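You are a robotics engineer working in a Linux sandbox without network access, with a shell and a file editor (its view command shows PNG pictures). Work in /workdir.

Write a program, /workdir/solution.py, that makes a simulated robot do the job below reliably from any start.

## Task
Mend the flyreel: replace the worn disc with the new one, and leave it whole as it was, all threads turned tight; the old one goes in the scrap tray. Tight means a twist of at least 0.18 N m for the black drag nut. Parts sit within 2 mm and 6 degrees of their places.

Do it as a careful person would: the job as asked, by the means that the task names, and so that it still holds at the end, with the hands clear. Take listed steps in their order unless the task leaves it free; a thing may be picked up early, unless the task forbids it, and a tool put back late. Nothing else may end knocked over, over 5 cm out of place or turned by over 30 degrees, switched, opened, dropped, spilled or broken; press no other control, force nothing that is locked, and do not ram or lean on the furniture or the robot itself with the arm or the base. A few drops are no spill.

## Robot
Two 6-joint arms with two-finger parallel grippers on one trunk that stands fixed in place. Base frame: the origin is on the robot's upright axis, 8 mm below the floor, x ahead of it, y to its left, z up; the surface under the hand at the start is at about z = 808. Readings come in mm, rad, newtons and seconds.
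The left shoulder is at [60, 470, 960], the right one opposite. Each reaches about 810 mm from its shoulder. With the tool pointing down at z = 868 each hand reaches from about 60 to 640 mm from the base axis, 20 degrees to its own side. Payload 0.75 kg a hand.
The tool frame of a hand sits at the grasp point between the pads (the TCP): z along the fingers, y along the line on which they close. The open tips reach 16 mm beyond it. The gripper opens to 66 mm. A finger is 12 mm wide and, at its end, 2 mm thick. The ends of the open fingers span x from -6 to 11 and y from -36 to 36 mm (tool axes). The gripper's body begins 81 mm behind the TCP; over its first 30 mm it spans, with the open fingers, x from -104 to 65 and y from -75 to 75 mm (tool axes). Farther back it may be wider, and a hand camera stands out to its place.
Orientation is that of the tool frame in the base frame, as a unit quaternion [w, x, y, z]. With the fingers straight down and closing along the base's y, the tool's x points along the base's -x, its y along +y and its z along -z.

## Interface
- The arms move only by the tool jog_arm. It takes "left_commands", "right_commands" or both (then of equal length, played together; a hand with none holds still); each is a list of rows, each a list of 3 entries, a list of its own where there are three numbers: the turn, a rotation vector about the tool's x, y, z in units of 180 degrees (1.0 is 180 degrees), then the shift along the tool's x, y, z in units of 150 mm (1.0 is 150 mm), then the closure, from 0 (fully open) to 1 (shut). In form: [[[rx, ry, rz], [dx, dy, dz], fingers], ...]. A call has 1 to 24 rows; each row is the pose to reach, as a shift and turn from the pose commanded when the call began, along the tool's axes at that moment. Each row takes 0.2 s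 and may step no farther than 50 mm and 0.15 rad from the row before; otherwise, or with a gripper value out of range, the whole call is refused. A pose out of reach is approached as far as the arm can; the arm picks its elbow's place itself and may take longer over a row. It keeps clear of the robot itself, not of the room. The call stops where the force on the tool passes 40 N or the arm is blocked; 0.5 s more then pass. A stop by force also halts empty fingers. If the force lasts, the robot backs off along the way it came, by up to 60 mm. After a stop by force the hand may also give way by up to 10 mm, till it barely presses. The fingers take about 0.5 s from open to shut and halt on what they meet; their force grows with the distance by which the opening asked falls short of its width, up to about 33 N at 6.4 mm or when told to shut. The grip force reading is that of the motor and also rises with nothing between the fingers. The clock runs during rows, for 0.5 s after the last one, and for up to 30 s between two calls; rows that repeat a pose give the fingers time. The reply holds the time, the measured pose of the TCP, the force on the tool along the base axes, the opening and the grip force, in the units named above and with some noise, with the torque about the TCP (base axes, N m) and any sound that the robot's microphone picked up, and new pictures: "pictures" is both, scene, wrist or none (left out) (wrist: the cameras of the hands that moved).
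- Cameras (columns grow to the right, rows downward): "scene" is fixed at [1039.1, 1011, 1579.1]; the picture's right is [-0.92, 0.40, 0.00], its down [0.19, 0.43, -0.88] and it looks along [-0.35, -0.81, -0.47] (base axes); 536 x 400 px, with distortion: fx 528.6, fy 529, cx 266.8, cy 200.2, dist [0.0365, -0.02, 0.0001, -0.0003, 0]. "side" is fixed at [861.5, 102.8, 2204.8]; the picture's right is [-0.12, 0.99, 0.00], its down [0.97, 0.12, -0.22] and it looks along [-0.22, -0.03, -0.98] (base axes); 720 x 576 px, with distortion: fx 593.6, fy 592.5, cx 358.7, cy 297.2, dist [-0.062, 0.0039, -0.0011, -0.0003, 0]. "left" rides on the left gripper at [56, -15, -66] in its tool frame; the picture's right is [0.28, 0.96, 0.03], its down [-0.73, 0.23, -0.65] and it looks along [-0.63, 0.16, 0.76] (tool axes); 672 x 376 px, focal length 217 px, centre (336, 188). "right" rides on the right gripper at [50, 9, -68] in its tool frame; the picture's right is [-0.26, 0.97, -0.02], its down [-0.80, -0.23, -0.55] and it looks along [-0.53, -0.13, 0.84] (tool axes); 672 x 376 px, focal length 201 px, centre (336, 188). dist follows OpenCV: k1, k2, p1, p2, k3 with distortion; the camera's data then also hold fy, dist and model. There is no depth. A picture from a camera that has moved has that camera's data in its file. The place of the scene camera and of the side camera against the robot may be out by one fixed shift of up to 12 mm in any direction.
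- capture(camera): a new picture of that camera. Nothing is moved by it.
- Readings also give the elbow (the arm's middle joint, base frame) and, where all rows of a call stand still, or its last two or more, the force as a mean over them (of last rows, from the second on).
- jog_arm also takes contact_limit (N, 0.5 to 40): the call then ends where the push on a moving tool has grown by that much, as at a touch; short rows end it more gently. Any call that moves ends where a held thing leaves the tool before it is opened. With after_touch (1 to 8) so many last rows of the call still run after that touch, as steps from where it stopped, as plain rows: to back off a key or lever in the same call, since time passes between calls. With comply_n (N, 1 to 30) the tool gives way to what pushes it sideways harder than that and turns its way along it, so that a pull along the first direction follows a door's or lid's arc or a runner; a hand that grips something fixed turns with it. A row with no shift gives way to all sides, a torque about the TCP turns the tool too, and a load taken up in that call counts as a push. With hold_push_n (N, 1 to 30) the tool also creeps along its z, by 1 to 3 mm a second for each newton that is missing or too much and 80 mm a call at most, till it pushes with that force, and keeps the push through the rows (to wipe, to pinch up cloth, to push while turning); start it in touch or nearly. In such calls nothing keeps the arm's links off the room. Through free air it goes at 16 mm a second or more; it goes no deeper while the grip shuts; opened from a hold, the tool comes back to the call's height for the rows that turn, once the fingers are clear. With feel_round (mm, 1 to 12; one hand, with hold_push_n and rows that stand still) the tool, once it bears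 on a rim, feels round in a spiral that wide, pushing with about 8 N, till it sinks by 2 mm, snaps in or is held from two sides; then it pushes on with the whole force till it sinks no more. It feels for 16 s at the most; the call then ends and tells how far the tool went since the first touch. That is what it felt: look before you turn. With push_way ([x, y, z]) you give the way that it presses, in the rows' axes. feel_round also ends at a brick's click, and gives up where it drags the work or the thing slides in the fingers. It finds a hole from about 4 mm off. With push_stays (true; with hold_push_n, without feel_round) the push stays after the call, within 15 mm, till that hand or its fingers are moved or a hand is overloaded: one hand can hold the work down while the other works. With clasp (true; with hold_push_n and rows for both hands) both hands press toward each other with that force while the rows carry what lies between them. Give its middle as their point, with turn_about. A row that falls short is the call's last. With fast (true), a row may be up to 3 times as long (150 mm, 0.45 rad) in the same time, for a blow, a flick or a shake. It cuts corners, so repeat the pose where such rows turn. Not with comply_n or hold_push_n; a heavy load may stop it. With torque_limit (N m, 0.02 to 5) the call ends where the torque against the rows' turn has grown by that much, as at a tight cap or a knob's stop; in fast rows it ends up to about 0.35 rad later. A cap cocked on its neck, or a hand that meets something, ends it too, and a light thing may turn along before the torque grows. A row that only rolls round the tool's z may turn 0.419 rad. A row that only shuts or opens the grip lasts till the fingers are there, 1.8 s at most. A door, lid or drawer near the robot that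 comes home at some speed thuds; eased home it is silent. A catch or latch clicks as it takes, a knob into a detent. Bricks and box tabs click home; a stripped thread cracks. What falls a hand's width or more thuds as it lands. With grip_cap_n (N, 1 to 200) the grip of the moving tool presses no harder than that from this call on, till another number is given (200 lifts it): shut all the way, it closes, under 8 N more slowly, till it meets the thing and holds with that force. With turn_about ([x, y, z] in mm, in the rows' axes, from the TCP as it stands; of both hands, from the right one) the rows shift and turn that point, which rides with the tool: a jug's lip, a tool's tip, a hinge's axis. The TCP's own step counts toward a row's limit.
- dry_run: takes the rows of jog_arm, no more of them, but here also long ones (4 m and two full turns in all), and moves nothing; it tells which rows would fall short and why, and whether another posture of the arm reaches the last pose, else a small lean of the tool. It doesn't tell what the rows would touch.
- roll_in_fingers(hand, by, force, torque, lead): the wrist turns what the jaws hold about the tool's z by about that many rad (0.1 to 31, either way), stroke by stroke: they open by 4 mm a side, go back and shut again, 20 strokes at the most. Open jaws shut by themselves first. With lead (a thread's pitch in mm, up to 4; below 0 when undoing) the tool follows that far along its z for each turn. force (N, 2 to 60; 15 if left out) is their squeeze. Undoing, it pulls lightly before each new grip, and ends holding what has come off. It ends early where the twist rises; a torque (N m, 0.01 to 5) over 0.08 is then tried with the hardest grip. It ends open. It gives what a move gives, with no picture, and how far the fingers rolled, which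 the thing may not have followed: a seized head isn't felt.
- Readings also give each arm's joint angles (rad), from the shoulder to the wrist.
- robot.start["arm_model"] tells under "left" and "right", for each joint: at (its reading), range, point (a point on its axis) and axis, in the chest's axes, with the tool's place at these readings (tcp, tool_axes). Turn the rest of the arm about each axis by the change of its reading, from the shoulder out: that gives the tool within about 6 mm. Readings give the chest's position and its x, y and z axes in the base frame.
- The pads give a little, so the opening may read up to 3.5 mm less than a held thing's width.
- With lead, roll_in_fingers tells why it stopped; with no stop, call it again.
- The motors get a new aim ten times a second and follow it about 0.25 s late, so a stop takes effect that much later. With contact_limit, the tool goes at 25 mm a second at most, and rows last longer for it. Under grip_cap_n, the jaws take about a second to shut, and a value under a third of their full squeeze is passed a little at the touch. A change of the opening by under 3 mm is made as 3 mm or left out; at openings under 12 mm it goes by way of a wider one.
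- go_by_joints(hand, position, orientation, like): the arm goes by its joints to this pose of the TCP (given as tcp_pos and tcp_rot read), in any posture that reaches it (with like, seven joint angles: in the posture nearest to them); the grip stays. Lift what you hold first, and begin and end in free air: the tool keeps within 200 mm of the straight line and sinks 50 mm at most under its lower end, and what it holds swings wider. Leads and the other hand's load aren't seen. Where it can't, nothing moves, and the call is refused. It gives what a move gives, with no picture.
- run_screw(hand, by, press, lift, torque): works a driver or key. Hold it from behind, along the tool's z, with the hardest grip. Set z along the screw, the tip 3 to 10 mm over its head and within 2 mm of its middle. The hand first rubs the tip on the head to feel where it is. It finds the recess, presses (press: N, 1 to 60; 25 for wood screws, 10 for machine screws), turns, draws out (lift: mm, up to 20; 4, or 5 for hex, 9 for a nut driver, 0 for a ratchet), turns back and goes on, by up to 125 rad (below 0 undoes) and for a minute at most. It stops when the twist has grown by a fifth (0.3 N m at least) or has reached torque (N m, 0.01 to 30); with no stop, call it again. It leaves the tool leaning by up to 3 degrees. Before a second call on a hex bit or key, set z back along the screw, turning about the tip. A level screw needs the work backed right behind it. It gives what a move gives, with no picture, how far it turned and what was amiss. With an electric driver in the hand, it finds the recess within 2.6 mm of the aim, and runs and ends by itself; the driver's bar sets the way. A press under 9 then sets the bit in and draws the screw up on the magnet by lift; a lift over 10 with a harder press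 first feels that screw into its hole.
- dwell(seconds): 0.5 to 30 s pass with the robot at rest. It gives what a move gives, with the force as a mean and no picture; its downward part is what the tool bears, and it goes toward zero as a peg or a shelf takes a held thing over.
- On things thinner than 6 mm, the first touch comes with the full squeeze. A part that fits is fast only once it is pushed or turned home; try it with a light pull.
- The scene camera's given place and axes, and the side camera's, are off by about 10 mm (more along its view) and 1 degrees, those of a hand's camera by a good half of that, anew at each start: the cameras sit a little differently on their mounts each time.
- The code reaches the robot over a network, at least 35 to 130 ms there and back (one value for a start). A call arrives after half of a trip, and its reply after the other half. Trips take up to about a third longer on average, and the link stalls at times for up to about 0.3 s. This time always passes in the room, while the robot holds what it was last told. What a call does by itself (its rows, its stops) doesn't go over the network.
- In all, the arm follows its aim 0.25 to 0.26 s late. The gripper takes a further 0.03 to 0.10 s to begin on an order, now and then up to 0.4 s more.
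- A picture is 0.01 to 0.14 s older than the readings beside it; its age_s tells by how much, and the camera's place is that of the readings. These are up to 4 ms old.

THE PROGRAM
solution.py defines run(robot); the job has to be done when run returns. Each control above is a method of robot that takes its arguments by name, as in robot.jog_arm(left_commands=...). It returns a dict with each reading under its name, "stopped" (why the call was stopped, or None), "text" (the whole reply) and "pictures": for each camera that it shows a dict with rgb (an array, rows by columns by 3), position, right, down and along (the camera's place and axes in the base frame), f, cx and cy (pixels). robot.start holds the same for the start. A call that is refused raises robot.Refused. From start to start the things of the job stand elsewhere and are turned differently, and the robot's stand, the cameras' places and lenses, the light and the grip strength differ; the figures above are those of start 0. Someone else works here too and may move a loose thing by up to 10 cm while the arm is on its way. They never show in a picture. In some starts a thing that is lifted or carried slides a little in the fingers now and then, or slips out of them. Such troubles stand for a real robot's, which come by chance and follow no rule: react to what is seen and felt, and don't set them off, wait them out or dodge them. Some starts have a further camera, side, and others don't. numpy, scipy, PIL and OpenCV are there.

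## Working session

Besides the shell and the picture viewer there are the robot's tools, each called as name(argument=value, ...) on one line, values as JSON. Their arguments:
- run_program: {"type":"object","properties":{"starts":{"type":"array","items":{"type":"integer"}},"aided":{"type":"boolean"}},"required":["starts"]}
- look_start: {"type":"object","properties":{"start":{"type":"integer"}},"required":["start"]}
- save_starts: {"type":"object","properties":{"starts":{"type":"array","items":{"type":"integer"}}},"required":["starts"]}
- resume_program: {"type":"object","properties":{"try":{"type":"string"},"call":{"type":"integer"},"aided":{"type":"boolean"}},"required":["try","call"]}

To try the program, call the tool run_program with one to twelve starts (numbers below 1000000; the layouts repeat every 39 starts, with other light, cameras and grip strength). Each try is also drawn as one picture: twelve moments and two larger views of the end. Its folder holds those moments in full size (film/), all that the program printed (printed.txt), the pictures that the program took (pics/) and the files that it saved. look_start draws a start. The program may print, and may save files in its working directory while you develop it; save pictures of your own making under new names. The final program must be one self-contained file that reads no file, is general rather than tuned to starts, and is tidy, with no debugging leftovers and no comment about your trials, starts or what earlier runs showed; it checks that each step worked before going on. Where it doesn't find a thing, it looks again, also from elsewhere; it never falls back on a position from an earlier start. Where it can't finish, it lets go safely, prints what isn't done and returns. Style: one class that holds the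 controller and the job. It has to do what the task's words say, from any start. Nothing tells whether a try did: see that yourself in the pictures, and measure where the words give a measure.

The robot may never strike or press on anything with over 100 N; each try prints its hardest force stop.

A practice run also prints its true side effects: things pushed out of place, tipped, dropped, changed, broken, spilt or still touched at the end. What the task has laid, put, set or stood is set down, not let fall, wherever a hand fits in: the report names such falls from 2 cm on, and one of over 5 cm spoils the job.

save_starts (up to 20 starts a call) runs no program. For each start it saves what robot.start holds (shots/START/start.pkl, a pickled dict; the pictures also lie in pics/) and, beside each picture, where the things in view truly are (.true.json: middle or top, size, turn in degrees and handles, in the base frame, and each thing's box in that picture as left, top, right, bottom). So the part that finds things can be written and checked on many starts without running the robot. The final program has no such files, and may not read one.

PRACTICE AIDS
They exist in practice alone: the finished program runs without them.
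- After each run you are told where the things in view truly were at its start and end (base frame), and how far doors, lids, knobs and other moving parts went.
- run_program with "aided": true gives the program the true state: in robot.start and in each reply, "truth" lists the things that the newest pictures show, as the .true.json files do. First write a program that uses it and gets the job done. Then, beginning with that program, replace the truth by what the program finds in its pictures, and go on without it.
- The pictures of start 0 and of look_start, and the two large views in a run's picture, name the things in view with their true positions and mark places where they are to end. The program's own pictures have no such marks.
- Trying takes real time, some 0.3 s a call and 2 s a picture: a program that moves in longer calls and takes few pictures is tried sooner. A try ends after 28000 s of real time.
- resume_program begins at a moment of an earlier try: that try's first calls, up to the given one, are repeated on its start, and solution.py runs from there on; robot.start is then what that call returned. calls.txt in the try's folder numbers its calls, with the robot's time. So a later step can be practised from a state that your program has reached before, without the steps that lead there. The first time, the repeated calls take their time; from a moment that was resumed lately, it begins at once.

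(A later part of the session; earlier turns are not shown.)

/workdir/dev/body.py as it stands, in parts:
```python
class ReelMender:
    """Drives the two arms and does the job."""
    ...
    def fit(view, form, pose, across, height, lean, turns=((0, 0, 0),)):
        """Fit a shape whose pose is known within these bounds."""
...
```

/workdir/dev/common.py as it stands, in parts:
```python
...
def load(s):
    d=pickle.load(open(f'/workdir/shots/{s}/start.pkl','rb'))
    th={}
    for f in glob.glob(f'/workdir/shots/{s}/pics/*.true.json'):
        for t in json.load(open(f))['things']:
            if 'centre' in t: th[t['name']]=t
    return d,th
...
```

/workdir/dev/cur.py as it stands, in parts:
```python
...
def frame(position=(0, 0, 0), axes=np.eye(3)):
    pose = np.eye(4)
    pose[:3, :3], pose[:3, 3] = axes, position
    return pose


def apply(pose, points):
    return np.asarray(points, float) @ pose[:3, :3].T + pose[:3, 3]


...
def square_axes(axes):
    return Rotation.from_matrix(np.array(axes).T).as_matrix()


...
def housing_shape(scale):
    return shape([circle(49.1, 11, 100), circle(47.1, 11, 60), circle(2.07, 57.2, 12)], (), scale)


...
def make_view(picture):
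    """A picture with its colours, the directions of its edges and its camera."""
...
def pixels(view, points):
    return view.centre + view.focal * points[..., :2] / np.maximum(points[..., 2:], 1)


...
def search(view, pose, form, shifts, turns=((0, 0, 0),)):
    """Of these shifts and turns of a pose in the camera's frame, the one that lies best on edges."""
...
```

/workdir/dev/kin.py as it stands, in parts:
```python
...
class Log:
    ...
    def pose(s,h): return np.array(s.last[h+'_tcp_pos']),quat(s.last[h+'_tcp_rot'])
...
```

run_program(starts=[5017,5018,5019,5020,5021,5022,5023,5024,5025,5026,5027,5028])

```text
start 5017: the program ran to its end; ended at 561 s after 486 calls; force stops 0; side effects: none; picture: runs/046_start5017/film.png
truly, at the start (base frame, mm): new disc middle [411.0, -97.0, 803.0], turned -60.0 degrees; gold fly spool middle [377.0, 46.0, 833.0], turned 1.0 degrees; black drag nut middle [377.0, 46.0, 860.0], turned 34.0 degrees; scrap tray top [296.0, 213.0, 799.0], turned -92.0 degrees; fly reel frame middle [384.0, 47.0, 830.0], turned -179.0 degrees; scrap tray middle [296.0, 213.0, 807.0], turned -92.0 degrees; sponge middle [571.0, -76.0, 812.0]; reel clicker button middle [647.0, 3.0, 1015.0], slid to -0.0 (shut 0.0, open 12.0); marker pen middle [464.0, -332.0, 804.0], turned -82.0 degrees; pliers middle [560.0, 139.0, 802.0], turned -72.0 degrees; wing reel clamp middle [737.0, -80.0, 895.0], turned to 0.0 degrees (shut 0.0, open 90.0); driver battery middle [649.0, -315.0, 826.0], turned -94.0 degrees; reel spool middle [744.0, 5.0, 972.0], turned to 0.0 degrees (shut 0.0, open 360.0); big game fishing reel middle [760.0, 5.0, 971.0], turned -89.0 degrees; drive motor middle [772.0, -185.0, 1003.0],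 slid to 0.0 (shut 0.0, open 30.0)
truly, at the end (base frame, mm): new disc middle [378.0, 47.0, 813.0], turned -45.0 degrees; gold fly spool middle [378.0, 47.0, 833.0], turned 3.0 degrees; black drag nut middle [378.0, 47.0, 858.0], turned 146.0 degrees; worn disc middle [295.0, 217.0, 807.0], turned -170.0 degrees; scrap tray top [296.0, 213.0, 799.0], turned -92.0 degrees; scrap tray middle [296.0, 213.0, 807.0], turned -92.0 degrees; marker pen middle [464.0, -332.0, 804.0], turned -82.0 degrees; power switch middle [569.0, -491.0, 885.0], turned to -0.0 degrees (shut 0.0, open 48.0); take-up switch middle [570.0, -551.0, 885.0], turned to -0.0 degrees (shut 0.0, open 48.0)
truly, parts that move: reel clicker button slides from 0 (shut) to 12 (open) mm: -0 at the start, -0 to -0 on the way, -0 at the end; wing reel clamp turns from 0 (shut) to 90 (open) degrees: 0 at the start, 0 to 0 on the way, 0 at the end; reel spool turns from 0 (shut) to 360 (open) degrees: 0 at the start, 0 to 0 on the way, 0 at the end; drive motor slides from 0 (shut) to 30 (open) mm: 0 at the start, 0 to 0 on the way, 0 at the end; power switch turns from 0 (shut) to 48 (open) degrees: -0 at the start, -0 to -0 on the way, -0 at the end; take-up switch turns from 0 (shut) to 48 (open) degrees: -0 at the start, -0 to -0 on the way, -0 at the end; star reel clamp turns from 0 (shut) to 90 (open) degrees: 0 at the start, 0 to 0 on the way, 0 at the end
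Trouble: the new disc slipped out of the fingers
The drag nut is tight: 0.27 N m.
The reel is mended.

start 5018: the program ran to its end; ended at 544 s after 472 calls; force stops 0; side effects: none; picture: runs/046_start5018/film.png
truly, at the start (base frame, mm): new disc middle [410.0, -132.0, 805.0], turned -154.0 degrees; gold fly spool middle [385.0, 18.0, 834.0], turned -4.0 degrees; black drag nut middle [385.0, 18.0, 859.0], turned 54.0 degrees; scrap tray top [424.0, 177.0, 801.0], turned -94.0 degrees; fly reel frame middle [391.0, 17.0, 831.0], turned 176.0 degrees; scrap tray middle [424.0, 177.0, 809.0], turned -94.0 degrees; marker pen middle [476.0, -347.0, 807.0], turned -144.0 degrees; sponge middle [595.0, -121.0, 814.0]; reel clicker button middle [650.0, -36.0, 1017.0], slid to -0.0 (shut 0.0, open 12.0); pliers middle [557.0, 120.0, 806.0], turned -94.0 degrees; wing reel clamp middle [738.0, -122.0, 897.0], turned to 0.0 degrees (shut 0.0, open 90.0); driver battery middle [644.0, -355.0, 828.0], turned -96.0 degrees; reel spool middle [747.0, -37.0, 974.0], turned to 0.0 degrees (shut 0.0, open 360.0); big game fishing reel middle [764.0, -38.0, 974.0], turned -91.0 degrees
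truly, at the end (base frame, mm): new disc middle [384.0, 17.0, 815.0], turned -143.0 degrees; gold fly spool middle [384.0, 17.0, 834.0], turned -2.0 degrees; black drag nut middle [384.0, 17.0, 858.0], turned -90.0 degrees; worn disc middle [418.0, 181.0, 809.0], turned -163.0 degrees; scrap tray top [424.0, 177.0, 801.0], turned -94.0 degrees; marker pen middle [476.0, -347.0, 807.0], turned -144.0 degrees; scrap tray middle [424.0, 177.0, 809.0], turned -94.0 degrees; power switch middle [558.0, -527.0, 888.0], turned to -0.0 degrees (shut 0.0, open 48.0); take-up switch middle [557.0, -587.0, 888.0], turned to -0.0 degrees (shut 0.0, open 48.0)
truly, parts that move: reel clicker button slides from 0 (shut) to 12 (open) mm: -0 at the start, -0 to -0 on the way, -0 at the end; wing reel clamp turns from 0 (shut) to 90 (open) degrees: 0 at the start, 0 to 0 on the way, 0 at the end; reel spool turns from 0 (shut) to 360 (open) degrees: 0 at the start, 0 to 0 on the way, 0 at the end; power switch turns from 0 (shut) to 48 (open) degrees: -0 at the start, -0 to -0 on the way, -0 at the end; take-up switch turns from 0 (shut) to 48 (open) degrees: -0 at the start, -0 to -0 on the way, -0 at the end; star reel clamp turns from 0 (shut) to 90 (open) degrees: 0 at the start, 0 to 0 on the way, 0 at the end; drive motor slides from 0 (shut) to 30 (open) mm: 0 at the start, 0 to 0 on the way, 0 at the end
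The drag nut is tight: 0.27 N m.
The reel is mended.

start 5019: the program ran to its end; ended at 665 s after 567 calls; force stops 0; side effects: none; picture: runs/046_start5019/film.png
truly, at the start (base frame, mm): new disc middle [476.0, -89.0, 815.0], turned 95.0 degrees; gold fly spool middle [459.0, 58.0, 846.0], turned -2.0 degrees; black drag nut middle [459.0, 58.0, 873.0], turned -152.0 degrees; scrap tray top [504.0, 204.0, 811.0], turned -81.0 degrees; fly reel frame middle [467.0, 58.0, 842.0], turned 178.0 degrees; scrap tray middle [504.0, 204.0, 818.0], turned -81.0 degrees; marker pen middle [562.0, -350.0, 816.0], turned -66.0 degrees; sponge middle [667.0, -78.0, 823.0]; reel clicker button middle [726.0, -1.0, 1026.0], slid to -0.0 (shut 0.0, open 12.0); pliers middle [619.0, 134.0, 814.0], turned -100.0 degrees
truly, at the end (base frame, mm): new disc middle [460.0, 59.0, 825.0], turned 121.0 degrees; gold fly spool middle [460.0, 59.0, 846.0], turned -2.0 degrees; black drag nut middle [459.0, 59.0, 871.0], turned 135.0 degrees; worn disc middle [504.0, 204.0, 819.0], turned -167.0 degrees; scrap tray top [504.0, 204.0, 811.0], turned -81.0 degrees; scrap tray middle [504.0, 204.0, 818.0], turned -81.0 degrees; marker pen middle [562.0, -350.0, 816.0], turned -66.0 degrees; power switch middle [620.0, -489.0, 897.0], turned to -0.0 degrees (shut 0.0, open 48.0)
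truly, parts that move: reel clicker button slides from 0 (shut) to 12 (open) mm: -0 at the start, -0 to -0 on the way, -0 at the end; power switch turns from 0 (shut) to 48 (open) degrees: -0 at the start, -0 to -0 on the way, -0 at the end; take-up switch turns from 0 (shut) to 48 (open) degrees: -0 at the start, -0 to -0 on the way, -0 at the end; star reel clamp turns from 0 (shut) to 90 (open) degrees: 0 at the start, 0 to 0 on the way, 0 at the end; wing reel clamp turns from 0 (shut) to 90 (open) degrees: 0 at the start, 0 to 0 on the way, 0 at the end; drive motor slides from 0 (shut) to 30 (open) mm: 0 at the start, 0 to 0 on the way, 0 at the end; reel spool turns from 0 (shut) to 360 (open) degrees: 0 at the start, 0 to 0 on the way, 0 at the end
Trouble: the new disc slipped out of the fingers
The drag nut is tight: 0.26 N m.
The reel is mended.

start 5020: the program ran to its end; ended at 559 s after 473 calls; force stops 0; side effects: none; picture: runs/046_start5020/film.png
truly, at the start (base frame, mm): new disc middle [338.0, -314.0, 807.0], turned 131.0 degrees; gold fly spool middle [429.0, -138.0, 836.0], turned -4.0 degrees; black drag nut middle [429.0, -138.0, 861.0], turned 176.0 degrees; scrap tray top [365.0, -9.0, 803.0], turned -79.0 degrees; scrap tray middle [365.0, -9.0, 810.0], turned -79.0 degrees; fly reel frame middle [437.0, -138.0, 833.0], turned 176.0 degrees; pliers middle [594.0, -64.0, 806.0], turned -85.0 degrees; marker pen middle [495.0, -528.0, 808.0], turned -135.0 degrees; reel clicker button middle [694.0, -205.0, 1018.0], slid to -0.0 (shut 0.0, open 12.0); sponge middle [598.0, -227.0, 815.0]; driver battery middle [669.0, -522.0, 830.0], turned -99.0 degrees; drive motor middle [802.0, -404.0, 1007.0],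 slid to 0.0 (shut 0.0, open 30.0); wing reel clamp middle [776.0, -296.0, 899.0], turned to 0.0 degrees (shut 0.0, open 90.0); reel spool middle [791.0, -212.0, 976.0], turned to 0.0 degrees (shut 0.0, open 360.0); big game fishing reel middle [807.0, -213.0, 975.0], turned -94.0 degrees
truly, at the end (base frame, mm): new disc middle [430.0, -138.0, 817.0], turned 141.0 degrees; gold fly spool middle [430.0, -138.0, 836.0], turned -6.0 degrees; black drag nut middle [430.0, -138.0, 861.0], turned 131.0 degrees; worn disc middle [366.0, -8.0, 811.0], turned -169.0 degrees; scrap tray top [365.0, -9.0, 803.0], turned -79.0 degrees; marker pen middle [495.0, -528.0, 808.0], turned -135.0 degrees; fly reel frame middle [437.0, -139.0, 833.0], turned 175.0 degrees
truly, parts that move: reel clicker button slides from 0 (shut) to 12 (open) mm: -0 at the start, -0 to -0 on the way, -0 at the end; drive motor slides from 0 (shut) to 30 (open) mm: 0 at the start, 0 to 0 on the way, 0 at the end; wing reel clamp turns from 0 (shut) to 90 (open) degrees: 0 at the start, 0 to 0 on the way, 0 at the end; reel spool turns from 0 (shut) to 360 (open) degrees: 0 at the start, 0 to 0 on the way, 0 at the end; star reel clamp turns from 0 (shut) to 90 (open) degrees: 0 at the start, 0 to 0 on the way, 0 at the end; power switch turns from 0 (shut) to 48 (open) degrees: -0 at the start, -0 to -0 on the way, -0 at the end
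The drag nut is tight: 0.26 N m.
The reel is mended.

start 5021: the program ran to its end; ended at 623 s after 529 calls; force stops 0; side effects: none; picture: runs/046_start5021/film.png
truly, at the start (base frame, mm): new disc middle [456.0, -101.0, 818.0], turned 75.0 degrees; gold fly spool middle [410.0, 78.0, 849.0], turned 5.0 degrees; black drag nut middle [410.0, 78.0, 876.0], turned 117.0 degrees; scrap tray top [435.0, 230.0, 813.0], turned -84.0 degrees; scrap tray middle [435.0, 230.0, 821.0], turned -84.0 degrees; fly reel frame middle [417.0, 78.0, 845.0], turned -175.0 degrees; pliers middle [578.0, 200.0, 817.0], turned -70.0 degrees; reel clicker button middle [682.0, 56.0, 1029.0], slid to -0.0 (shut 0.0, open 12.0); marker pen middle [576.0, -234.0, 818.0], turned -66.0 degrees; sponge middle [629.0, -29.0, 826.0]; star reel clamp middle [762.0, 154.0, 917.0], turned to 0.0 degrees (shut 0.0, open 90.0)
truly, at the end (base frame, mm): new disc middle [410.0, 78.0, 828.0], turned 111.0 degrees; gold fly spool middle [409.0, 78.0, 849.0], turned 8.0 degrees; black drag nut middle [410.0, 78.0, 875.0], turned 144.0 degrees; worn disc middle [432.0, 234.0, 822.0], turned -156.0 degrees; scrap tray top [436.0, 230.0, 813.0], turned -84.0 degrees; scrap tray middle [436.0, 230.0, 821.0], turned -84.0 degrees
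truly, parts that move: reel clicker button slides from 0 (shut) to 12 (open) mm: -0 at the start, -0 to -0 on the way, -0 at the end; star reel clamp turns from 0 (shut) to 90 (open) degrees: 0 at the start, 0 to 0 on the way, 0 at the end; reel spool turns from 0 (shut) to 360 (open) degrees: 0 at the start, 0 to 0 on the way, 0 at the end; wing reel clamp turns from 0 (shut) to 90 (open) degrees: 0 at the start, 0 to 0 on the way, 0 at the end; drive motor slides from 0 (shut) to 30 (open) mm: 0 at the start, 0 to 0 on the way, 0 at the end; power switch turns from 0 (shut) to 48 (open) degrees: -0 at the start, -0 to -0 on the way, -0 at the end; driver trigger slides from 0 (shut) to 7 (open) mm: -0 at the start, -0 to -0 on the way, -0 at the end
Trouble: the worn disc slipped out of the fingers
The drag nut is tight: 0.25 N m.
The reel is mended.

start 5022: the program ran to its end; ended at 589 s after 497 calls; force stops 0; side effects: none; picture: runs/046_start5022/film.png
truly, at the start (base frame, mm): new disc middle [398.0, -188.0, 811.0], turned -7.0 degrees; gold fly spool middle [414.0, -11.0, 842.0], turned 3.0 degrees; black drag nut middle [414.0, -11.0, 868.0], turned 51.0 degrees; scrap tray top [410.0, 128.0, 807.0], turned -88.0 degrees; scrap tray middle [410.0, 128.0, 814.0], turned -88.0 degrees; fly reel frame middle [422.0, -11.0, 838.0], turned -177.0 degrees; pliers middle [570.0, 114.0, 811.0], turned -82.0 degrees; sponge middle [600.0, -80.0, 819.0]; reel clicker button middle [685.0, -43.0, 1022.0], slid to -0.0 (shut 0.0, open 12.0); marker pen middle [581.0, -347.0, 812.0], turned -87.0 degrees
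truly, at the end (base frame, mm): new disc middle [413.0, -11.0, 821.0], turned 4.0 degrees; gold fly spool middle [413.0, -11.0, 842.0], turned 2.0 degrees; black drag nut middle [413.0, -11.0, 867.0], turned -109.0 degrees; worn disc middle [405.0, 131.0, 815.0], turned -168.0 degrees; scrap tray top [410.0, 128.0, 807.0], turned -88.0 degrees; scrap tray middle [410.0, 128.0, 814.0], turned -88.0 degrees; marker pen middle [581.0, -347.0, 812.0], turned -87.0 degrees
truly, parts that move: reel clicker button slides from 0 (shut) to 12 (open) mm: -0 at the start, -0 to -0 on the way, -0 at the end; star reel clamp turns from 0 (shut) to 90 (open) degrees: 0 at the start, 0 to 0 on the way, 0 at the end; reel spool turns from 0 (shut) to 360 (open) degrees: 0 at the start, 0 to 0 on the way, 0 at the end; wing reel clamp turns from 0 (shut) to 90 (open) degrees: 0 at the start, 0 to 0 on the way, 0 at the end; drive motor slides from 0 (shut) to 30 (open) mm: 0 at the start, 0 to 0 on the way, 0 at the end; driver trigger slides from 0 (shut) to 7 (open) mm: -0 at the start, -0 to -0 on the way, -0 at the end
The drag nut is tight: 0.32 N m.
The reel is mended.

start 5023: the program ran to its end; ended at 566 s after 494 calls; force stops 0; side effects: none; picture: runs/046_start5023/film.png
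truly, at the start (base frame, mm): new disc middle [445.0, -155.0, 807.0], turned -1.0 degrees; gold fly spool middle [415.0, 18.0, 837.0], turned 3.0 degrees; black drag nut middle [415.0, 18.0, 862.0], turned -74.0 degrees; scrap tray top [372.0, 145.0, 803.0], turned -73.0 degrees; scrap tray middle [372.0, 145.0, 811.0], turned -73.0 degrees; fly reel frame middle [422.0, 18.0, 833.0], turned -177.0 degrees; pliers middle [574.0, 88.0, 807.0], turned -76.0 degrees; reel clicker button middle [685.0, -16.0, 1019.0], slid to -0.0 (shut 0.0, open 12.0); sponge middle [624.0, -80.0, 816.0]
truly, at the end (base frame, mm): new disc middle [415.0, 19.0, 817.0], turned 14.0 degrees; gold fly spool middle [415.0, 19.0, 837.0], turned 5.0 degrees; black drag nut middle [415.0, 19.0, 861.0], turned -144.0 degrees; worn disc middle [368.0, 148.0, 811.0], turned -169.0 degrees; scrap tray top [372.0, 145.0, 804.0], turned -73.0 degrees; scrap tray middle [372.0, 145.0, 811.0], turned -73.0 degrees; marker pen middle [570.0, -381.0, 809.0], turned -91.0 degrees; power switch middle [624.0, -512.0, 890.0], turned to -0.0 degrees (shut 0.0, open 48.0)
truly, parts that move: reel clicker button slides from 0 (shut) to 12 (open) mm: -0 at the start, -0 to -0 on the way, -0 at the end; star reel clamp turns from 0 (shut) to 90 (open) degrees: 0 at the start, 0 to 0 on the way, 0 at the end; reel spool turns from 0 (shut) to 360 (open) degrees: 0 at the start, 0 to 0 on the way, 0 at the end; wing reel clamp turns from 0 (shut) to 90 (open) degrees: 0 at the start, 0 to 0 on the way, 0 at the end; drive motor slides from 0 (shut) to 30 (open) mm: 0 at the start, 0 to 0 on the way, 0 at the end; power switch turns from 0 (shut) to 48 (open) degrees: -0 at the start, -0 to -0 on the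 way, -0 at the end
The drag nut is tight: 0.26 N m.
The reel is mended.

start 5024: the program ran to its end; ended at 596 s after 526 calls; force stops 0; side effects: none; picture: runs/046_start5024/film.png
truly, at the start (base frame, mm): new disc middle [420.0, -217.0, 803.0], turned 72.0 degrees; gold fly spool middle [411.0, -57.0, 833.0], turned 4.0 degrees; black drag nut middle [411.0, -57.0, 859.0], turned 104.0 degrees; scrap tray top [371.0, 72.0, 799.0], turned -81.0 degrees; scrap tray middle [371.0, 72.0, 807.0], turned -81.0 degrees; fly reel frame middle [418.0, -57.0, 830.0], turned -176.0 degrees; pliers middle [590.0, 32.0, 802.0], turned -81.0 degrees; reel clicker button middle [682.0, -85.0, 1015.0], slid to -0.0 (shut 0.0, open 12.0); sponge middle [616.0, -132.0, 811.0]; marker pen middle [525.0, -398.0, 804.0], turned -69.0 degrees
truly, at the end (base frame, mm): new disc middle [410.0, -57.0, 813.0], turned 84.0 degrees; gold fly spool middle [410.0, -57.0, 833.0], turned 4.0 degrees; black drag nut middle [410.0, -57.0, 858.0], turned 165.0 degrees; worn disc middle [370.0, 72.0, 807.0], turned -164.0 degrees; scrap tray top [372.0, 72.0, 799.0], turned -81.0 degrees; marker pen middle [525.0, -398.0, 804.0], turned -69.0 degrees; scrap tray middle [372.0, 72.0, 807.0], turned -81.0 degrees
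truly, parts that move: reel clicker button slides from 0 (shut) to 12 (open) mm: -0 at the start, -0 to -0 on the way, -0 at the end; star reel clamp turns from 0 (shut) to 90 (open) degrees: 0 at the start, 0 to 0 on the way, 0 at the end; reel spool turns from 0 (shut) to 360 (open) degrees: 0 at the start, 0 to 0 on the way, 0 at the end; wing reel clamp turns from 0 (shut) to 90 (open) degrees: 0 at the start, 0 to 0 on the way, 0 at the end; drive motor slides from 0 (shut) to 30 (open) mm: 0 at the start, 0 to 0 on the way, 0 at the end; driver trigger slides from 0 (shut) to 7 (open) mm: -0 at the start, -0 to -0 on the way, -0 at the end; power switch turns from 0 (shut) to 48 (open) degrees: -0 at the start, -0 to -0 on the way, -0 at the end
Trouble: the reel is not where it was
The drag nut is tight: 0.26 N m.
The reel is mended.

start 5025: the program ran to its end; ended at 687 s after 599 calls; force stops 0; side effects: none; picture: runs/046_start5025/film.png
truly, at the start (base frame, mm): new disc middle [460.0, -171.0, 815.0], turned 166.0 degrees; gold fly spool middle [410.0, 8.0, 844.0], turned -8.0 degrees; black drag nut middle [410.0, 8.0, 868.0], turned 172.0 degrees; scrap tray top [358.0, 130.0, 811.0], turned -102.0 degrees; scrap tray middle [358.0, 130.0, 819.0], turned -102.0 degrees; fly reel frame middle [417.0, 7.0, 840.0], turned 172.0 degrees; pliers middle [596.0, 112.0, 814.0], turned -90.0 degrees; marker pen middle [473.0, -351.0, 816.0], turned -115.0 degrees; sponge middle [592.0, -110.0, 823.0]; reel clicker button middle [674.0, -65.0, 1026.0], slid to -0.0 (shut 0.0, open 12.0); driver battery middle [646.0, -383.0, 838.0], turned -100.0 degrees; wing reel clamp middle [756.0, -157.0, 907.0], turned to 0.0 degrees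 (shut 0.0, open 90.0)
truly, at the end (base frame, mm): new disc middle [409.0, 7.0, 824.0], turned -176.0 degrees; gold fly spool middle [409.0, 7.0, 844.0], turned -5.0 degrees; black drag nut middle [409.0, 7.0, 868.0], turned 151.0 degrees; worn disc middle [358.0, 129.0, 819.0], turned 175.0 degrees; scrap tray top [358.0, 130.0, 811.0], turned -102.0 degrees; marker pen middle [473.0, -351.0, 816.0], turned -115.0 degrees; power switch middle [549.0, -549.0, 897.0], turned to -0.0 degrees (shut 0.0, open 48.0); scrap tray middle [358.0, 130.0, 819.0], turned -102.0 degrees; take-up switch middle [544.0, -609.0, 897.0], turned to -0.0 degrees (shut 0.0, open 48.0)
truly, parts that move: reel clicker button slides from 0 (shut) to 12 (open) mm: -0 at the start, -0 to -0 on the way, -0 at the end; wing reel clamp turns from 0 (shut) to 90 (open) degrees: 0 at the start, 0 to 0 on the way, 0 at the end; power switch turns from 0 (shut) to 48 (open) degrees: -0 at the start, -0 to -0 on the way, -0 at the end; take-up switch turns from 0 (shut) to 48 (open) degrees: -0 at the start, -0 to -0 on the way, -0 at the end; star reel clamp turns from 0 (shut) to 90 (open) degrees: 0 at the start, 0 to 0 on the way, 0 at the end; reel spool turns from 0 (shut) to 360 (open) degrees: 0 at the start, 0 to 0 on the way, 0 at the end; drive motor slides from 0 (shut) to 30 (open) mm: 0 at the start, 0 to 0 on the way, 0 at the end; driver trigger slides from 0 (shut) to 7 (open) mm: -0 at the start, -0 to -0 on the way, -0 at the end
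The drag nut is tight: 0.27 N m.
The reel is mended.

start 5026: the program ran to its end; ended at 580 s after 499 calls; force stops 0; side effects: none; picture: runs/046_start5026/film.png
truly, at the start (base frame, mm): new disc middle [460.0, -195.0, 815.0], turned -48.0 degrees; gold fly spool middle [424.0, -26.0, 844.0], turned 6.0 degrees; black drag nut middle [424.0, -26.0, 870.0], turned 177.0 degrees; scrap tray top [427.0, 127.0, 810.0], turned -76.0 degrees; scrap tray middle [427.0, 127.0, 818.0], turned -76.0 degrees; fly reel frame middle [431.0, -25.0, 841.0], turned -174.0 degrees; pliers middle [556.0, 117.0, 815.0], turned -94.0 degrees; sponge middle [589.0, -72.0, 823.0]; reel clicker button middle [696.0, -43.0, 1026.0], slid to -0.0 (shut 0.0, open 12.0); marker pen middle [656.0, -357.0, 816.0], turned -83.0 degrees; driver battery middle [730.0, -360.0, 837.0], turned -89.0 degrees
truly, at the end (base frame, mm): new disc middle [423.0, -25.0, 824.0], turned -32.0 degrees; gold fly spool middle [423.0, -26.0, 844.0], turned 6.0 degrees; black drag nut middle [423.0, -26.0, 869.0], turned -26.0 degrees; worn disc middle [428.0, 127.0, 819.0], turned -163.0 degrees; scrap tray top [427.0, 127.0, 810.0], turned -76.0 degrees; scrap tray middle [427.0, 127.0, 818.0], turned -76.0 degrees
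truly, parts that move: reel clicker button slides from 0 (shut) to 12 (open) mm: -0 at the start, -0 to -0 on the way, -0 at the end; star reel clamp turns from 0 (shut) to 90 (open) degrees: 0 at the start, 0 to 0 on the way, 0 at the end; reel spool turns from 0 (shut) to 360 (open) degrees: 0 at the start, 0 to 0 on the way, 0 at the end; wing reel clamp turns from 0 (shut) to 90 (open) degrees: 0 at the start, 0 to 0 on the way, 0 at the end; drive motor slides from 0 (shut) to 30 (open) mm: 0 at the start, 0 to 0 on the way, 0 at the end; driver trigger slides from 0 (shut) to 7 (open) mm: -0 at the start, -0 to -0 on the way, -0 at the end
The drag nut is tight: 0.29 N m.
The reel is mended.

start 5027: the program ran to its end; ended at 628 s after 527 calls; force stops 0; side effects: none; picture: runs/046_start5027/film.png
truly, at the start (base frame, mm): new disc middle [464.0, -199.0, 803.0], turned -118.0 degrees; gold fly spool middle [432.0, -32.0, 833.0], turned 7.0 degrees; black drag nut middle [432.0, -32.0, 860.0], turned -153.0 degrees; scrap tray top [351.0, 102.0, 798.0], turned -86.0 degrees; scrap tray middle [351.0, 102.0, 806.0], turned -86.0 degrees; fly reel frame middle [440.0, -31.0, 830.0], turned -173.0 degrees; pliers middle [593.0, 92.0, 802.0], turned -78.0 degrees; sponge middle [623.0, -144.0, 811.0]; reel clicker button middle [705.0, -49.0, 1014.0], slid to -0.0 (shut 0.0, open 12.0); marker pen middle [612.0, -389.0, 804.0], turned -80.0 degrees
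truly, at the end (base frame, mm): new disc middle [432.0, -32.0, 813.0], turned -103.0 degrees; gold fly spool middle [432.0, -32.0, 833.0], turned 6.0 degrees; black drag nut middle [432.0, -32.0, 859.0], turned 56.0 degrees; worn disc middle [349.0, 102.0, 807.0], turned -172.0 degrees; scrap tray top [351.0, 102.0, 798.0], turned -86.0 degrees; scrap tray middle [351.0, 102.0, 806.0], turned -86.0 degrees
truly, parts that move: reel clicker button slides from 0 (shut) to 12 (open) mm: -0 at the start, -0 to -0 on the way, -0 at the end; star reel clamp turns from 0 (shut) to 90 (open) degrees: 0 at the start, 0 to 0 on the way, 0 at the end; reel spool turns from 0 (shut) to 360 (open) degrees: 0 at the start, 0 to 0 on the way, 0 at the end; wing reel clamp turns from 0 (shut) to 90 (open) degrees: 0 at the start, 0 to 0 on the way, 0 at the end; drive motor slides from 0 (shut) to 30 (open) mm: 0 at the start, 0 to 0 on the way, 0 at the end; driver trigger slides from 0 (shut) to 7 (open) mm: -0 at the start, -0 to -0 on the way, -0 at the end
The drag nut is tight: 0.27 N m.
The reel is mended.

start 5028: the program ran to its end; ended at 657 s after 514 calls; force stops 0; side effects: none; picture: runs/046_start5028/film.png
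truly, at the start (base frame, mm): new disc middle [533.0, -119.0, 813.0], turned 39.0 degrees; gold fly spool middle [482.0, 112.0, 842.0], turned 3.0 degrees; black drag nut middle [482.0, 112.0, 866.0], turned -30.0 degrees; scrap tray top [523.0, 256.0, 809.0], turned -92.0 degrees; fly reel frame middle [489.0, 112.0, 838.0], turned -177.0 degrees; scrap tray middle [523.0, 256.0, 816.0], turned -92.0 degrees
truly, at the end (base frame, mm): new disc middle [482.0, 112.0, 822.0], turned 86.0 degrees; gold fly spool middle [482.0, 112.0, 842.0], turned 2.0 degrees; black drag nut middle [482.0, 112.0, 866.0], turned 20.0 degrees; worn disc middle [519.0, 253.0, 816.0], turned -160.0 degrees; scrap tray top [523.0, 256.0, 809.0], turned -92.0 degrees; scrap tray middle [523.0, 256.0, 816.0], turned -92.0 degrees
truly, parts that move: reel clicker button slides from 0 (shut) to 12 (open) mm: -0 at the start, -0 to -0 on the way, -0 at the end; power switch turns from 0 (shut) to 48 (open) degrees: -0 at the start, -0 to -0 on the way, -0 at the end; wing reel clamp turns from 0 (shut) to 90 (open) degrees: 0 at the start, 0 to 0 on the way, 0 at the end; reel spool turns from 0 (shut) to 360 (open) degrees: 0 at the start, 0 to 0 on the way, 0 at the end; star reel clamp turns from 0 (shut) to 90 (open) degrees: 0 at the start, 0 to 0 on the way, 0 at the end; driver trigger slides from 0 (shut) to 7 (open) mm: -0 at the start, -0 to -0 on the way, -0 at the end; drive motor slides from 0 (shut) to 30 (open) mm: 0 at the start, 0 to 0 on the way, 0 at the end
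The drag nut is tight: 0.31 N m.
The reel is mended.
```

```bash
cd /workdir && for r in runs/046*; do echo ${r##*_} $(cat $r/printed.txt); done
```

```text
start5017 Trouble: the new disc slipped out of the fingers The drag nut is tight: 0.27 N m. The reel is mended.
start5018 The drag nut is tight: 0.27 N m. The reel is mended.
start5019 Trouble: the new disc slipped out of the fingers The drag nut is tight: 0.26 N m. The reel is mended.
start5020 The drag nut is tight: 0.26 N m. The reel is mended.
start5021 Trouble: the worn disc slipped out of the fingers The drag nut is tight: 0.25 N m. The reel is mended.
start5022 The drag nut is tight: 0.32 N m. The reel is mended.
start5023 The drag nut is tight: 0.26 N m. The reel is mended.
start5024 Trouble: the reel is not where it was The drag nut is tight: 0.26 N m. The reel is mended.
start5025 The drag nut is tight: 0.27 N m. The reel is mended.
start5026 The drag nut is tight: 0.29 N m. The reel is mended.
start5027 The drag nut is tight: 0.27 N m. The reel is mended.
start5028 The drag nut is tight: 0.31 N m. The reel is mended.
```

```bash
cd /workdir && python - <<'E'
import cv2,numpy as np,glob,re,json,sys
sys.path.insert(0,'dev'); import final_046 as S
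from numpy.linalg import inv,norm
num=lambda f:int(re.findall(r'/(\d+)_[a-z]+\.',f)[0])
def crop(f,p,size=150,r=80):
    d=json.load(open(f)); im=cv2.imread(f[:-4]+'png'); v=S.Bag(focal=d['f'],centre=np.array([d['cx'],d['cy']]))
    c=S.apply(inv(S.frame(d['position'],S.square_axes([d[k] for k in('right','down','along')]))),p)
    w=int(2*r*d['f']/c[2]); o=cv2.resize(cv2.getRectSubPix(im,(w,w),tuple(map(float,S.pixels(v,c)))),(size,size),interpolation=cv2.INTER_AREA)
    return cv2.putText(o,'%s:%d'%(f.split('start')[1][:4],num(f)),(2,13),0,.45,(255,255,255),1)
pics=lambda s:sorted([f for f in glob.glob('runs/046_start%d/pics/*.json'%s) if re.search(r'_(left|right)\.json',f)],key=num)
P={5017:(378,47,833),5018:(384,17,834),5019:(460,59,846),5020:(430,-138,836),5021:(409,78,849),5022:(413,-11,842),5023:(415,19,837),5024:(410,-57,833),5025:(409,7,844),5026:(423,-26,844),5027:(432,-32,833),5028:(482,112,842)}
T=[crop(pics(s)[-1],p,180) for s,p in P.items()]
near=[f for f in pics(5024) if 190<num(f)<390 and norm(np.array(json.load(open(f))['position'])-[380,-65,940])<70]
print([num(f) for f in near])
T+=[crop(f,(411,-57,815),180,70) for f in near[:18]]
T+=[T[0]*0]*(-len(T)%6)
cv2.imwrite('dev/v_046.png',np.vstack([np.hstack(T[i:i+6]) for i in range(0,len(T),6)]))
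E
```

```text
[237, 240, 244, 270, 273, 307, 310, 313, 330, 343, 346, 360, 373, 375, 376, 378]
```

View /workdir/dev/v_046.png

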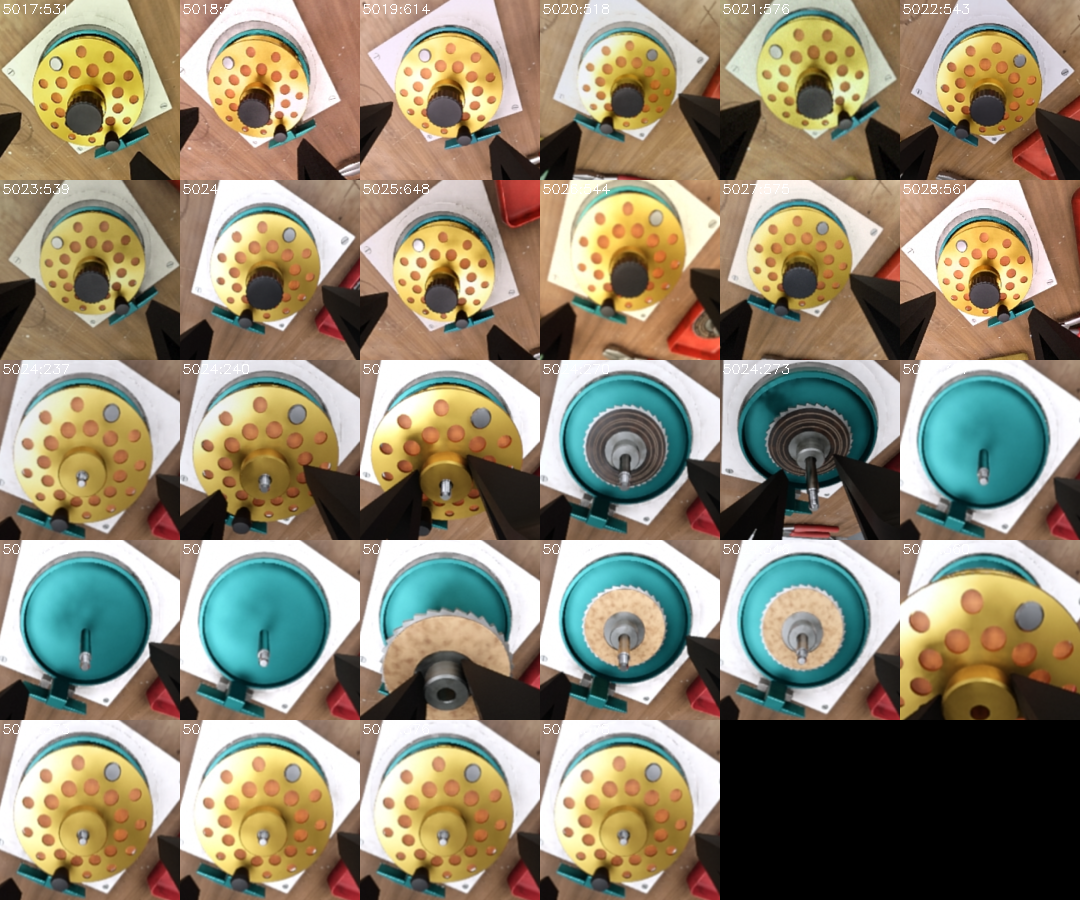

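```bash
cd /workdir && python - <<'E'
import cv2,numpy as np,glob,json,sys,pickle
sys.path.insert(0,'dev'); import final_046 as S
np.set_printoptions(suppress=True,precision=2,linewidth=200)
for n in (307,310,313,346):
    f='runs/046_start5024/pics/%d_right.json'%n; v=S.make_view(dict(json.load(open(f)),rgb=cv2.imread(f[:-4]+'png')[:,:,::-1].copy()))
    form=S.housing_shape(1.02); r=S.ReelMender.fit(v,form,S.frame([411,-57,802]),18,8,0.06); out=[]
    for d in ([0,0,0],[2,0,0],[-2,1,0],[0,-2,1],[1,1,-1],[-1,-1,2]):
        q=S.ReelMender.fit(v,form,S.frame(d)@r.pose,9,4,0.015); out.append('%.2f'%q.share)
    print(n,r.pose[:3,3],out)
A=sorted((round(f[4],2),d[5:-9]) for d in glob.glob('runs/03[2-8]*/fits.pkl')+glob.glob('runs/04[01]*/fits.pkl') for f in pickle.load(open(d,'rb')) if f[1]=='reel')
print(len(A),np.percentile([a[0] for a in A],[0,2,10,50,90]),[(float(a),b) for a,b in A[:5]])
E
```

```text
307 [417.69 -57.34 802.43] ['0.62', '0.61', '0.59', '0.73', '0.60', '0.73']
310 [417.05 -57.04 804.95] ['0.68', '0.66', '0.68', '0.45', '0.70', '0.69']
313 [418.01 -57.83 804.7 ] ['0.74', '0.74', '0.74', '0.73', '0.72', '0.61']
346 [415.82 -59.66 807.02] ['0.63', '0.60', '0.65', '0.63', '0.63', '0.62']
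131 [0.51 0.56 0.59 0.67 0.74] [(0.51, '033_start14'), (0.54, '032_start9'), (0.54, '033_start14'), (0.57, '034_start29'), (0.57, '035_start1022')]
```

```bash
cd /workdir && cmp solution.py runs/046_start5028/solution.py && echo "same as the tested file"; grep -nci "trial\|debug\|truth\|earlier run" solution.py
```

```text
same as the tested file
0
```

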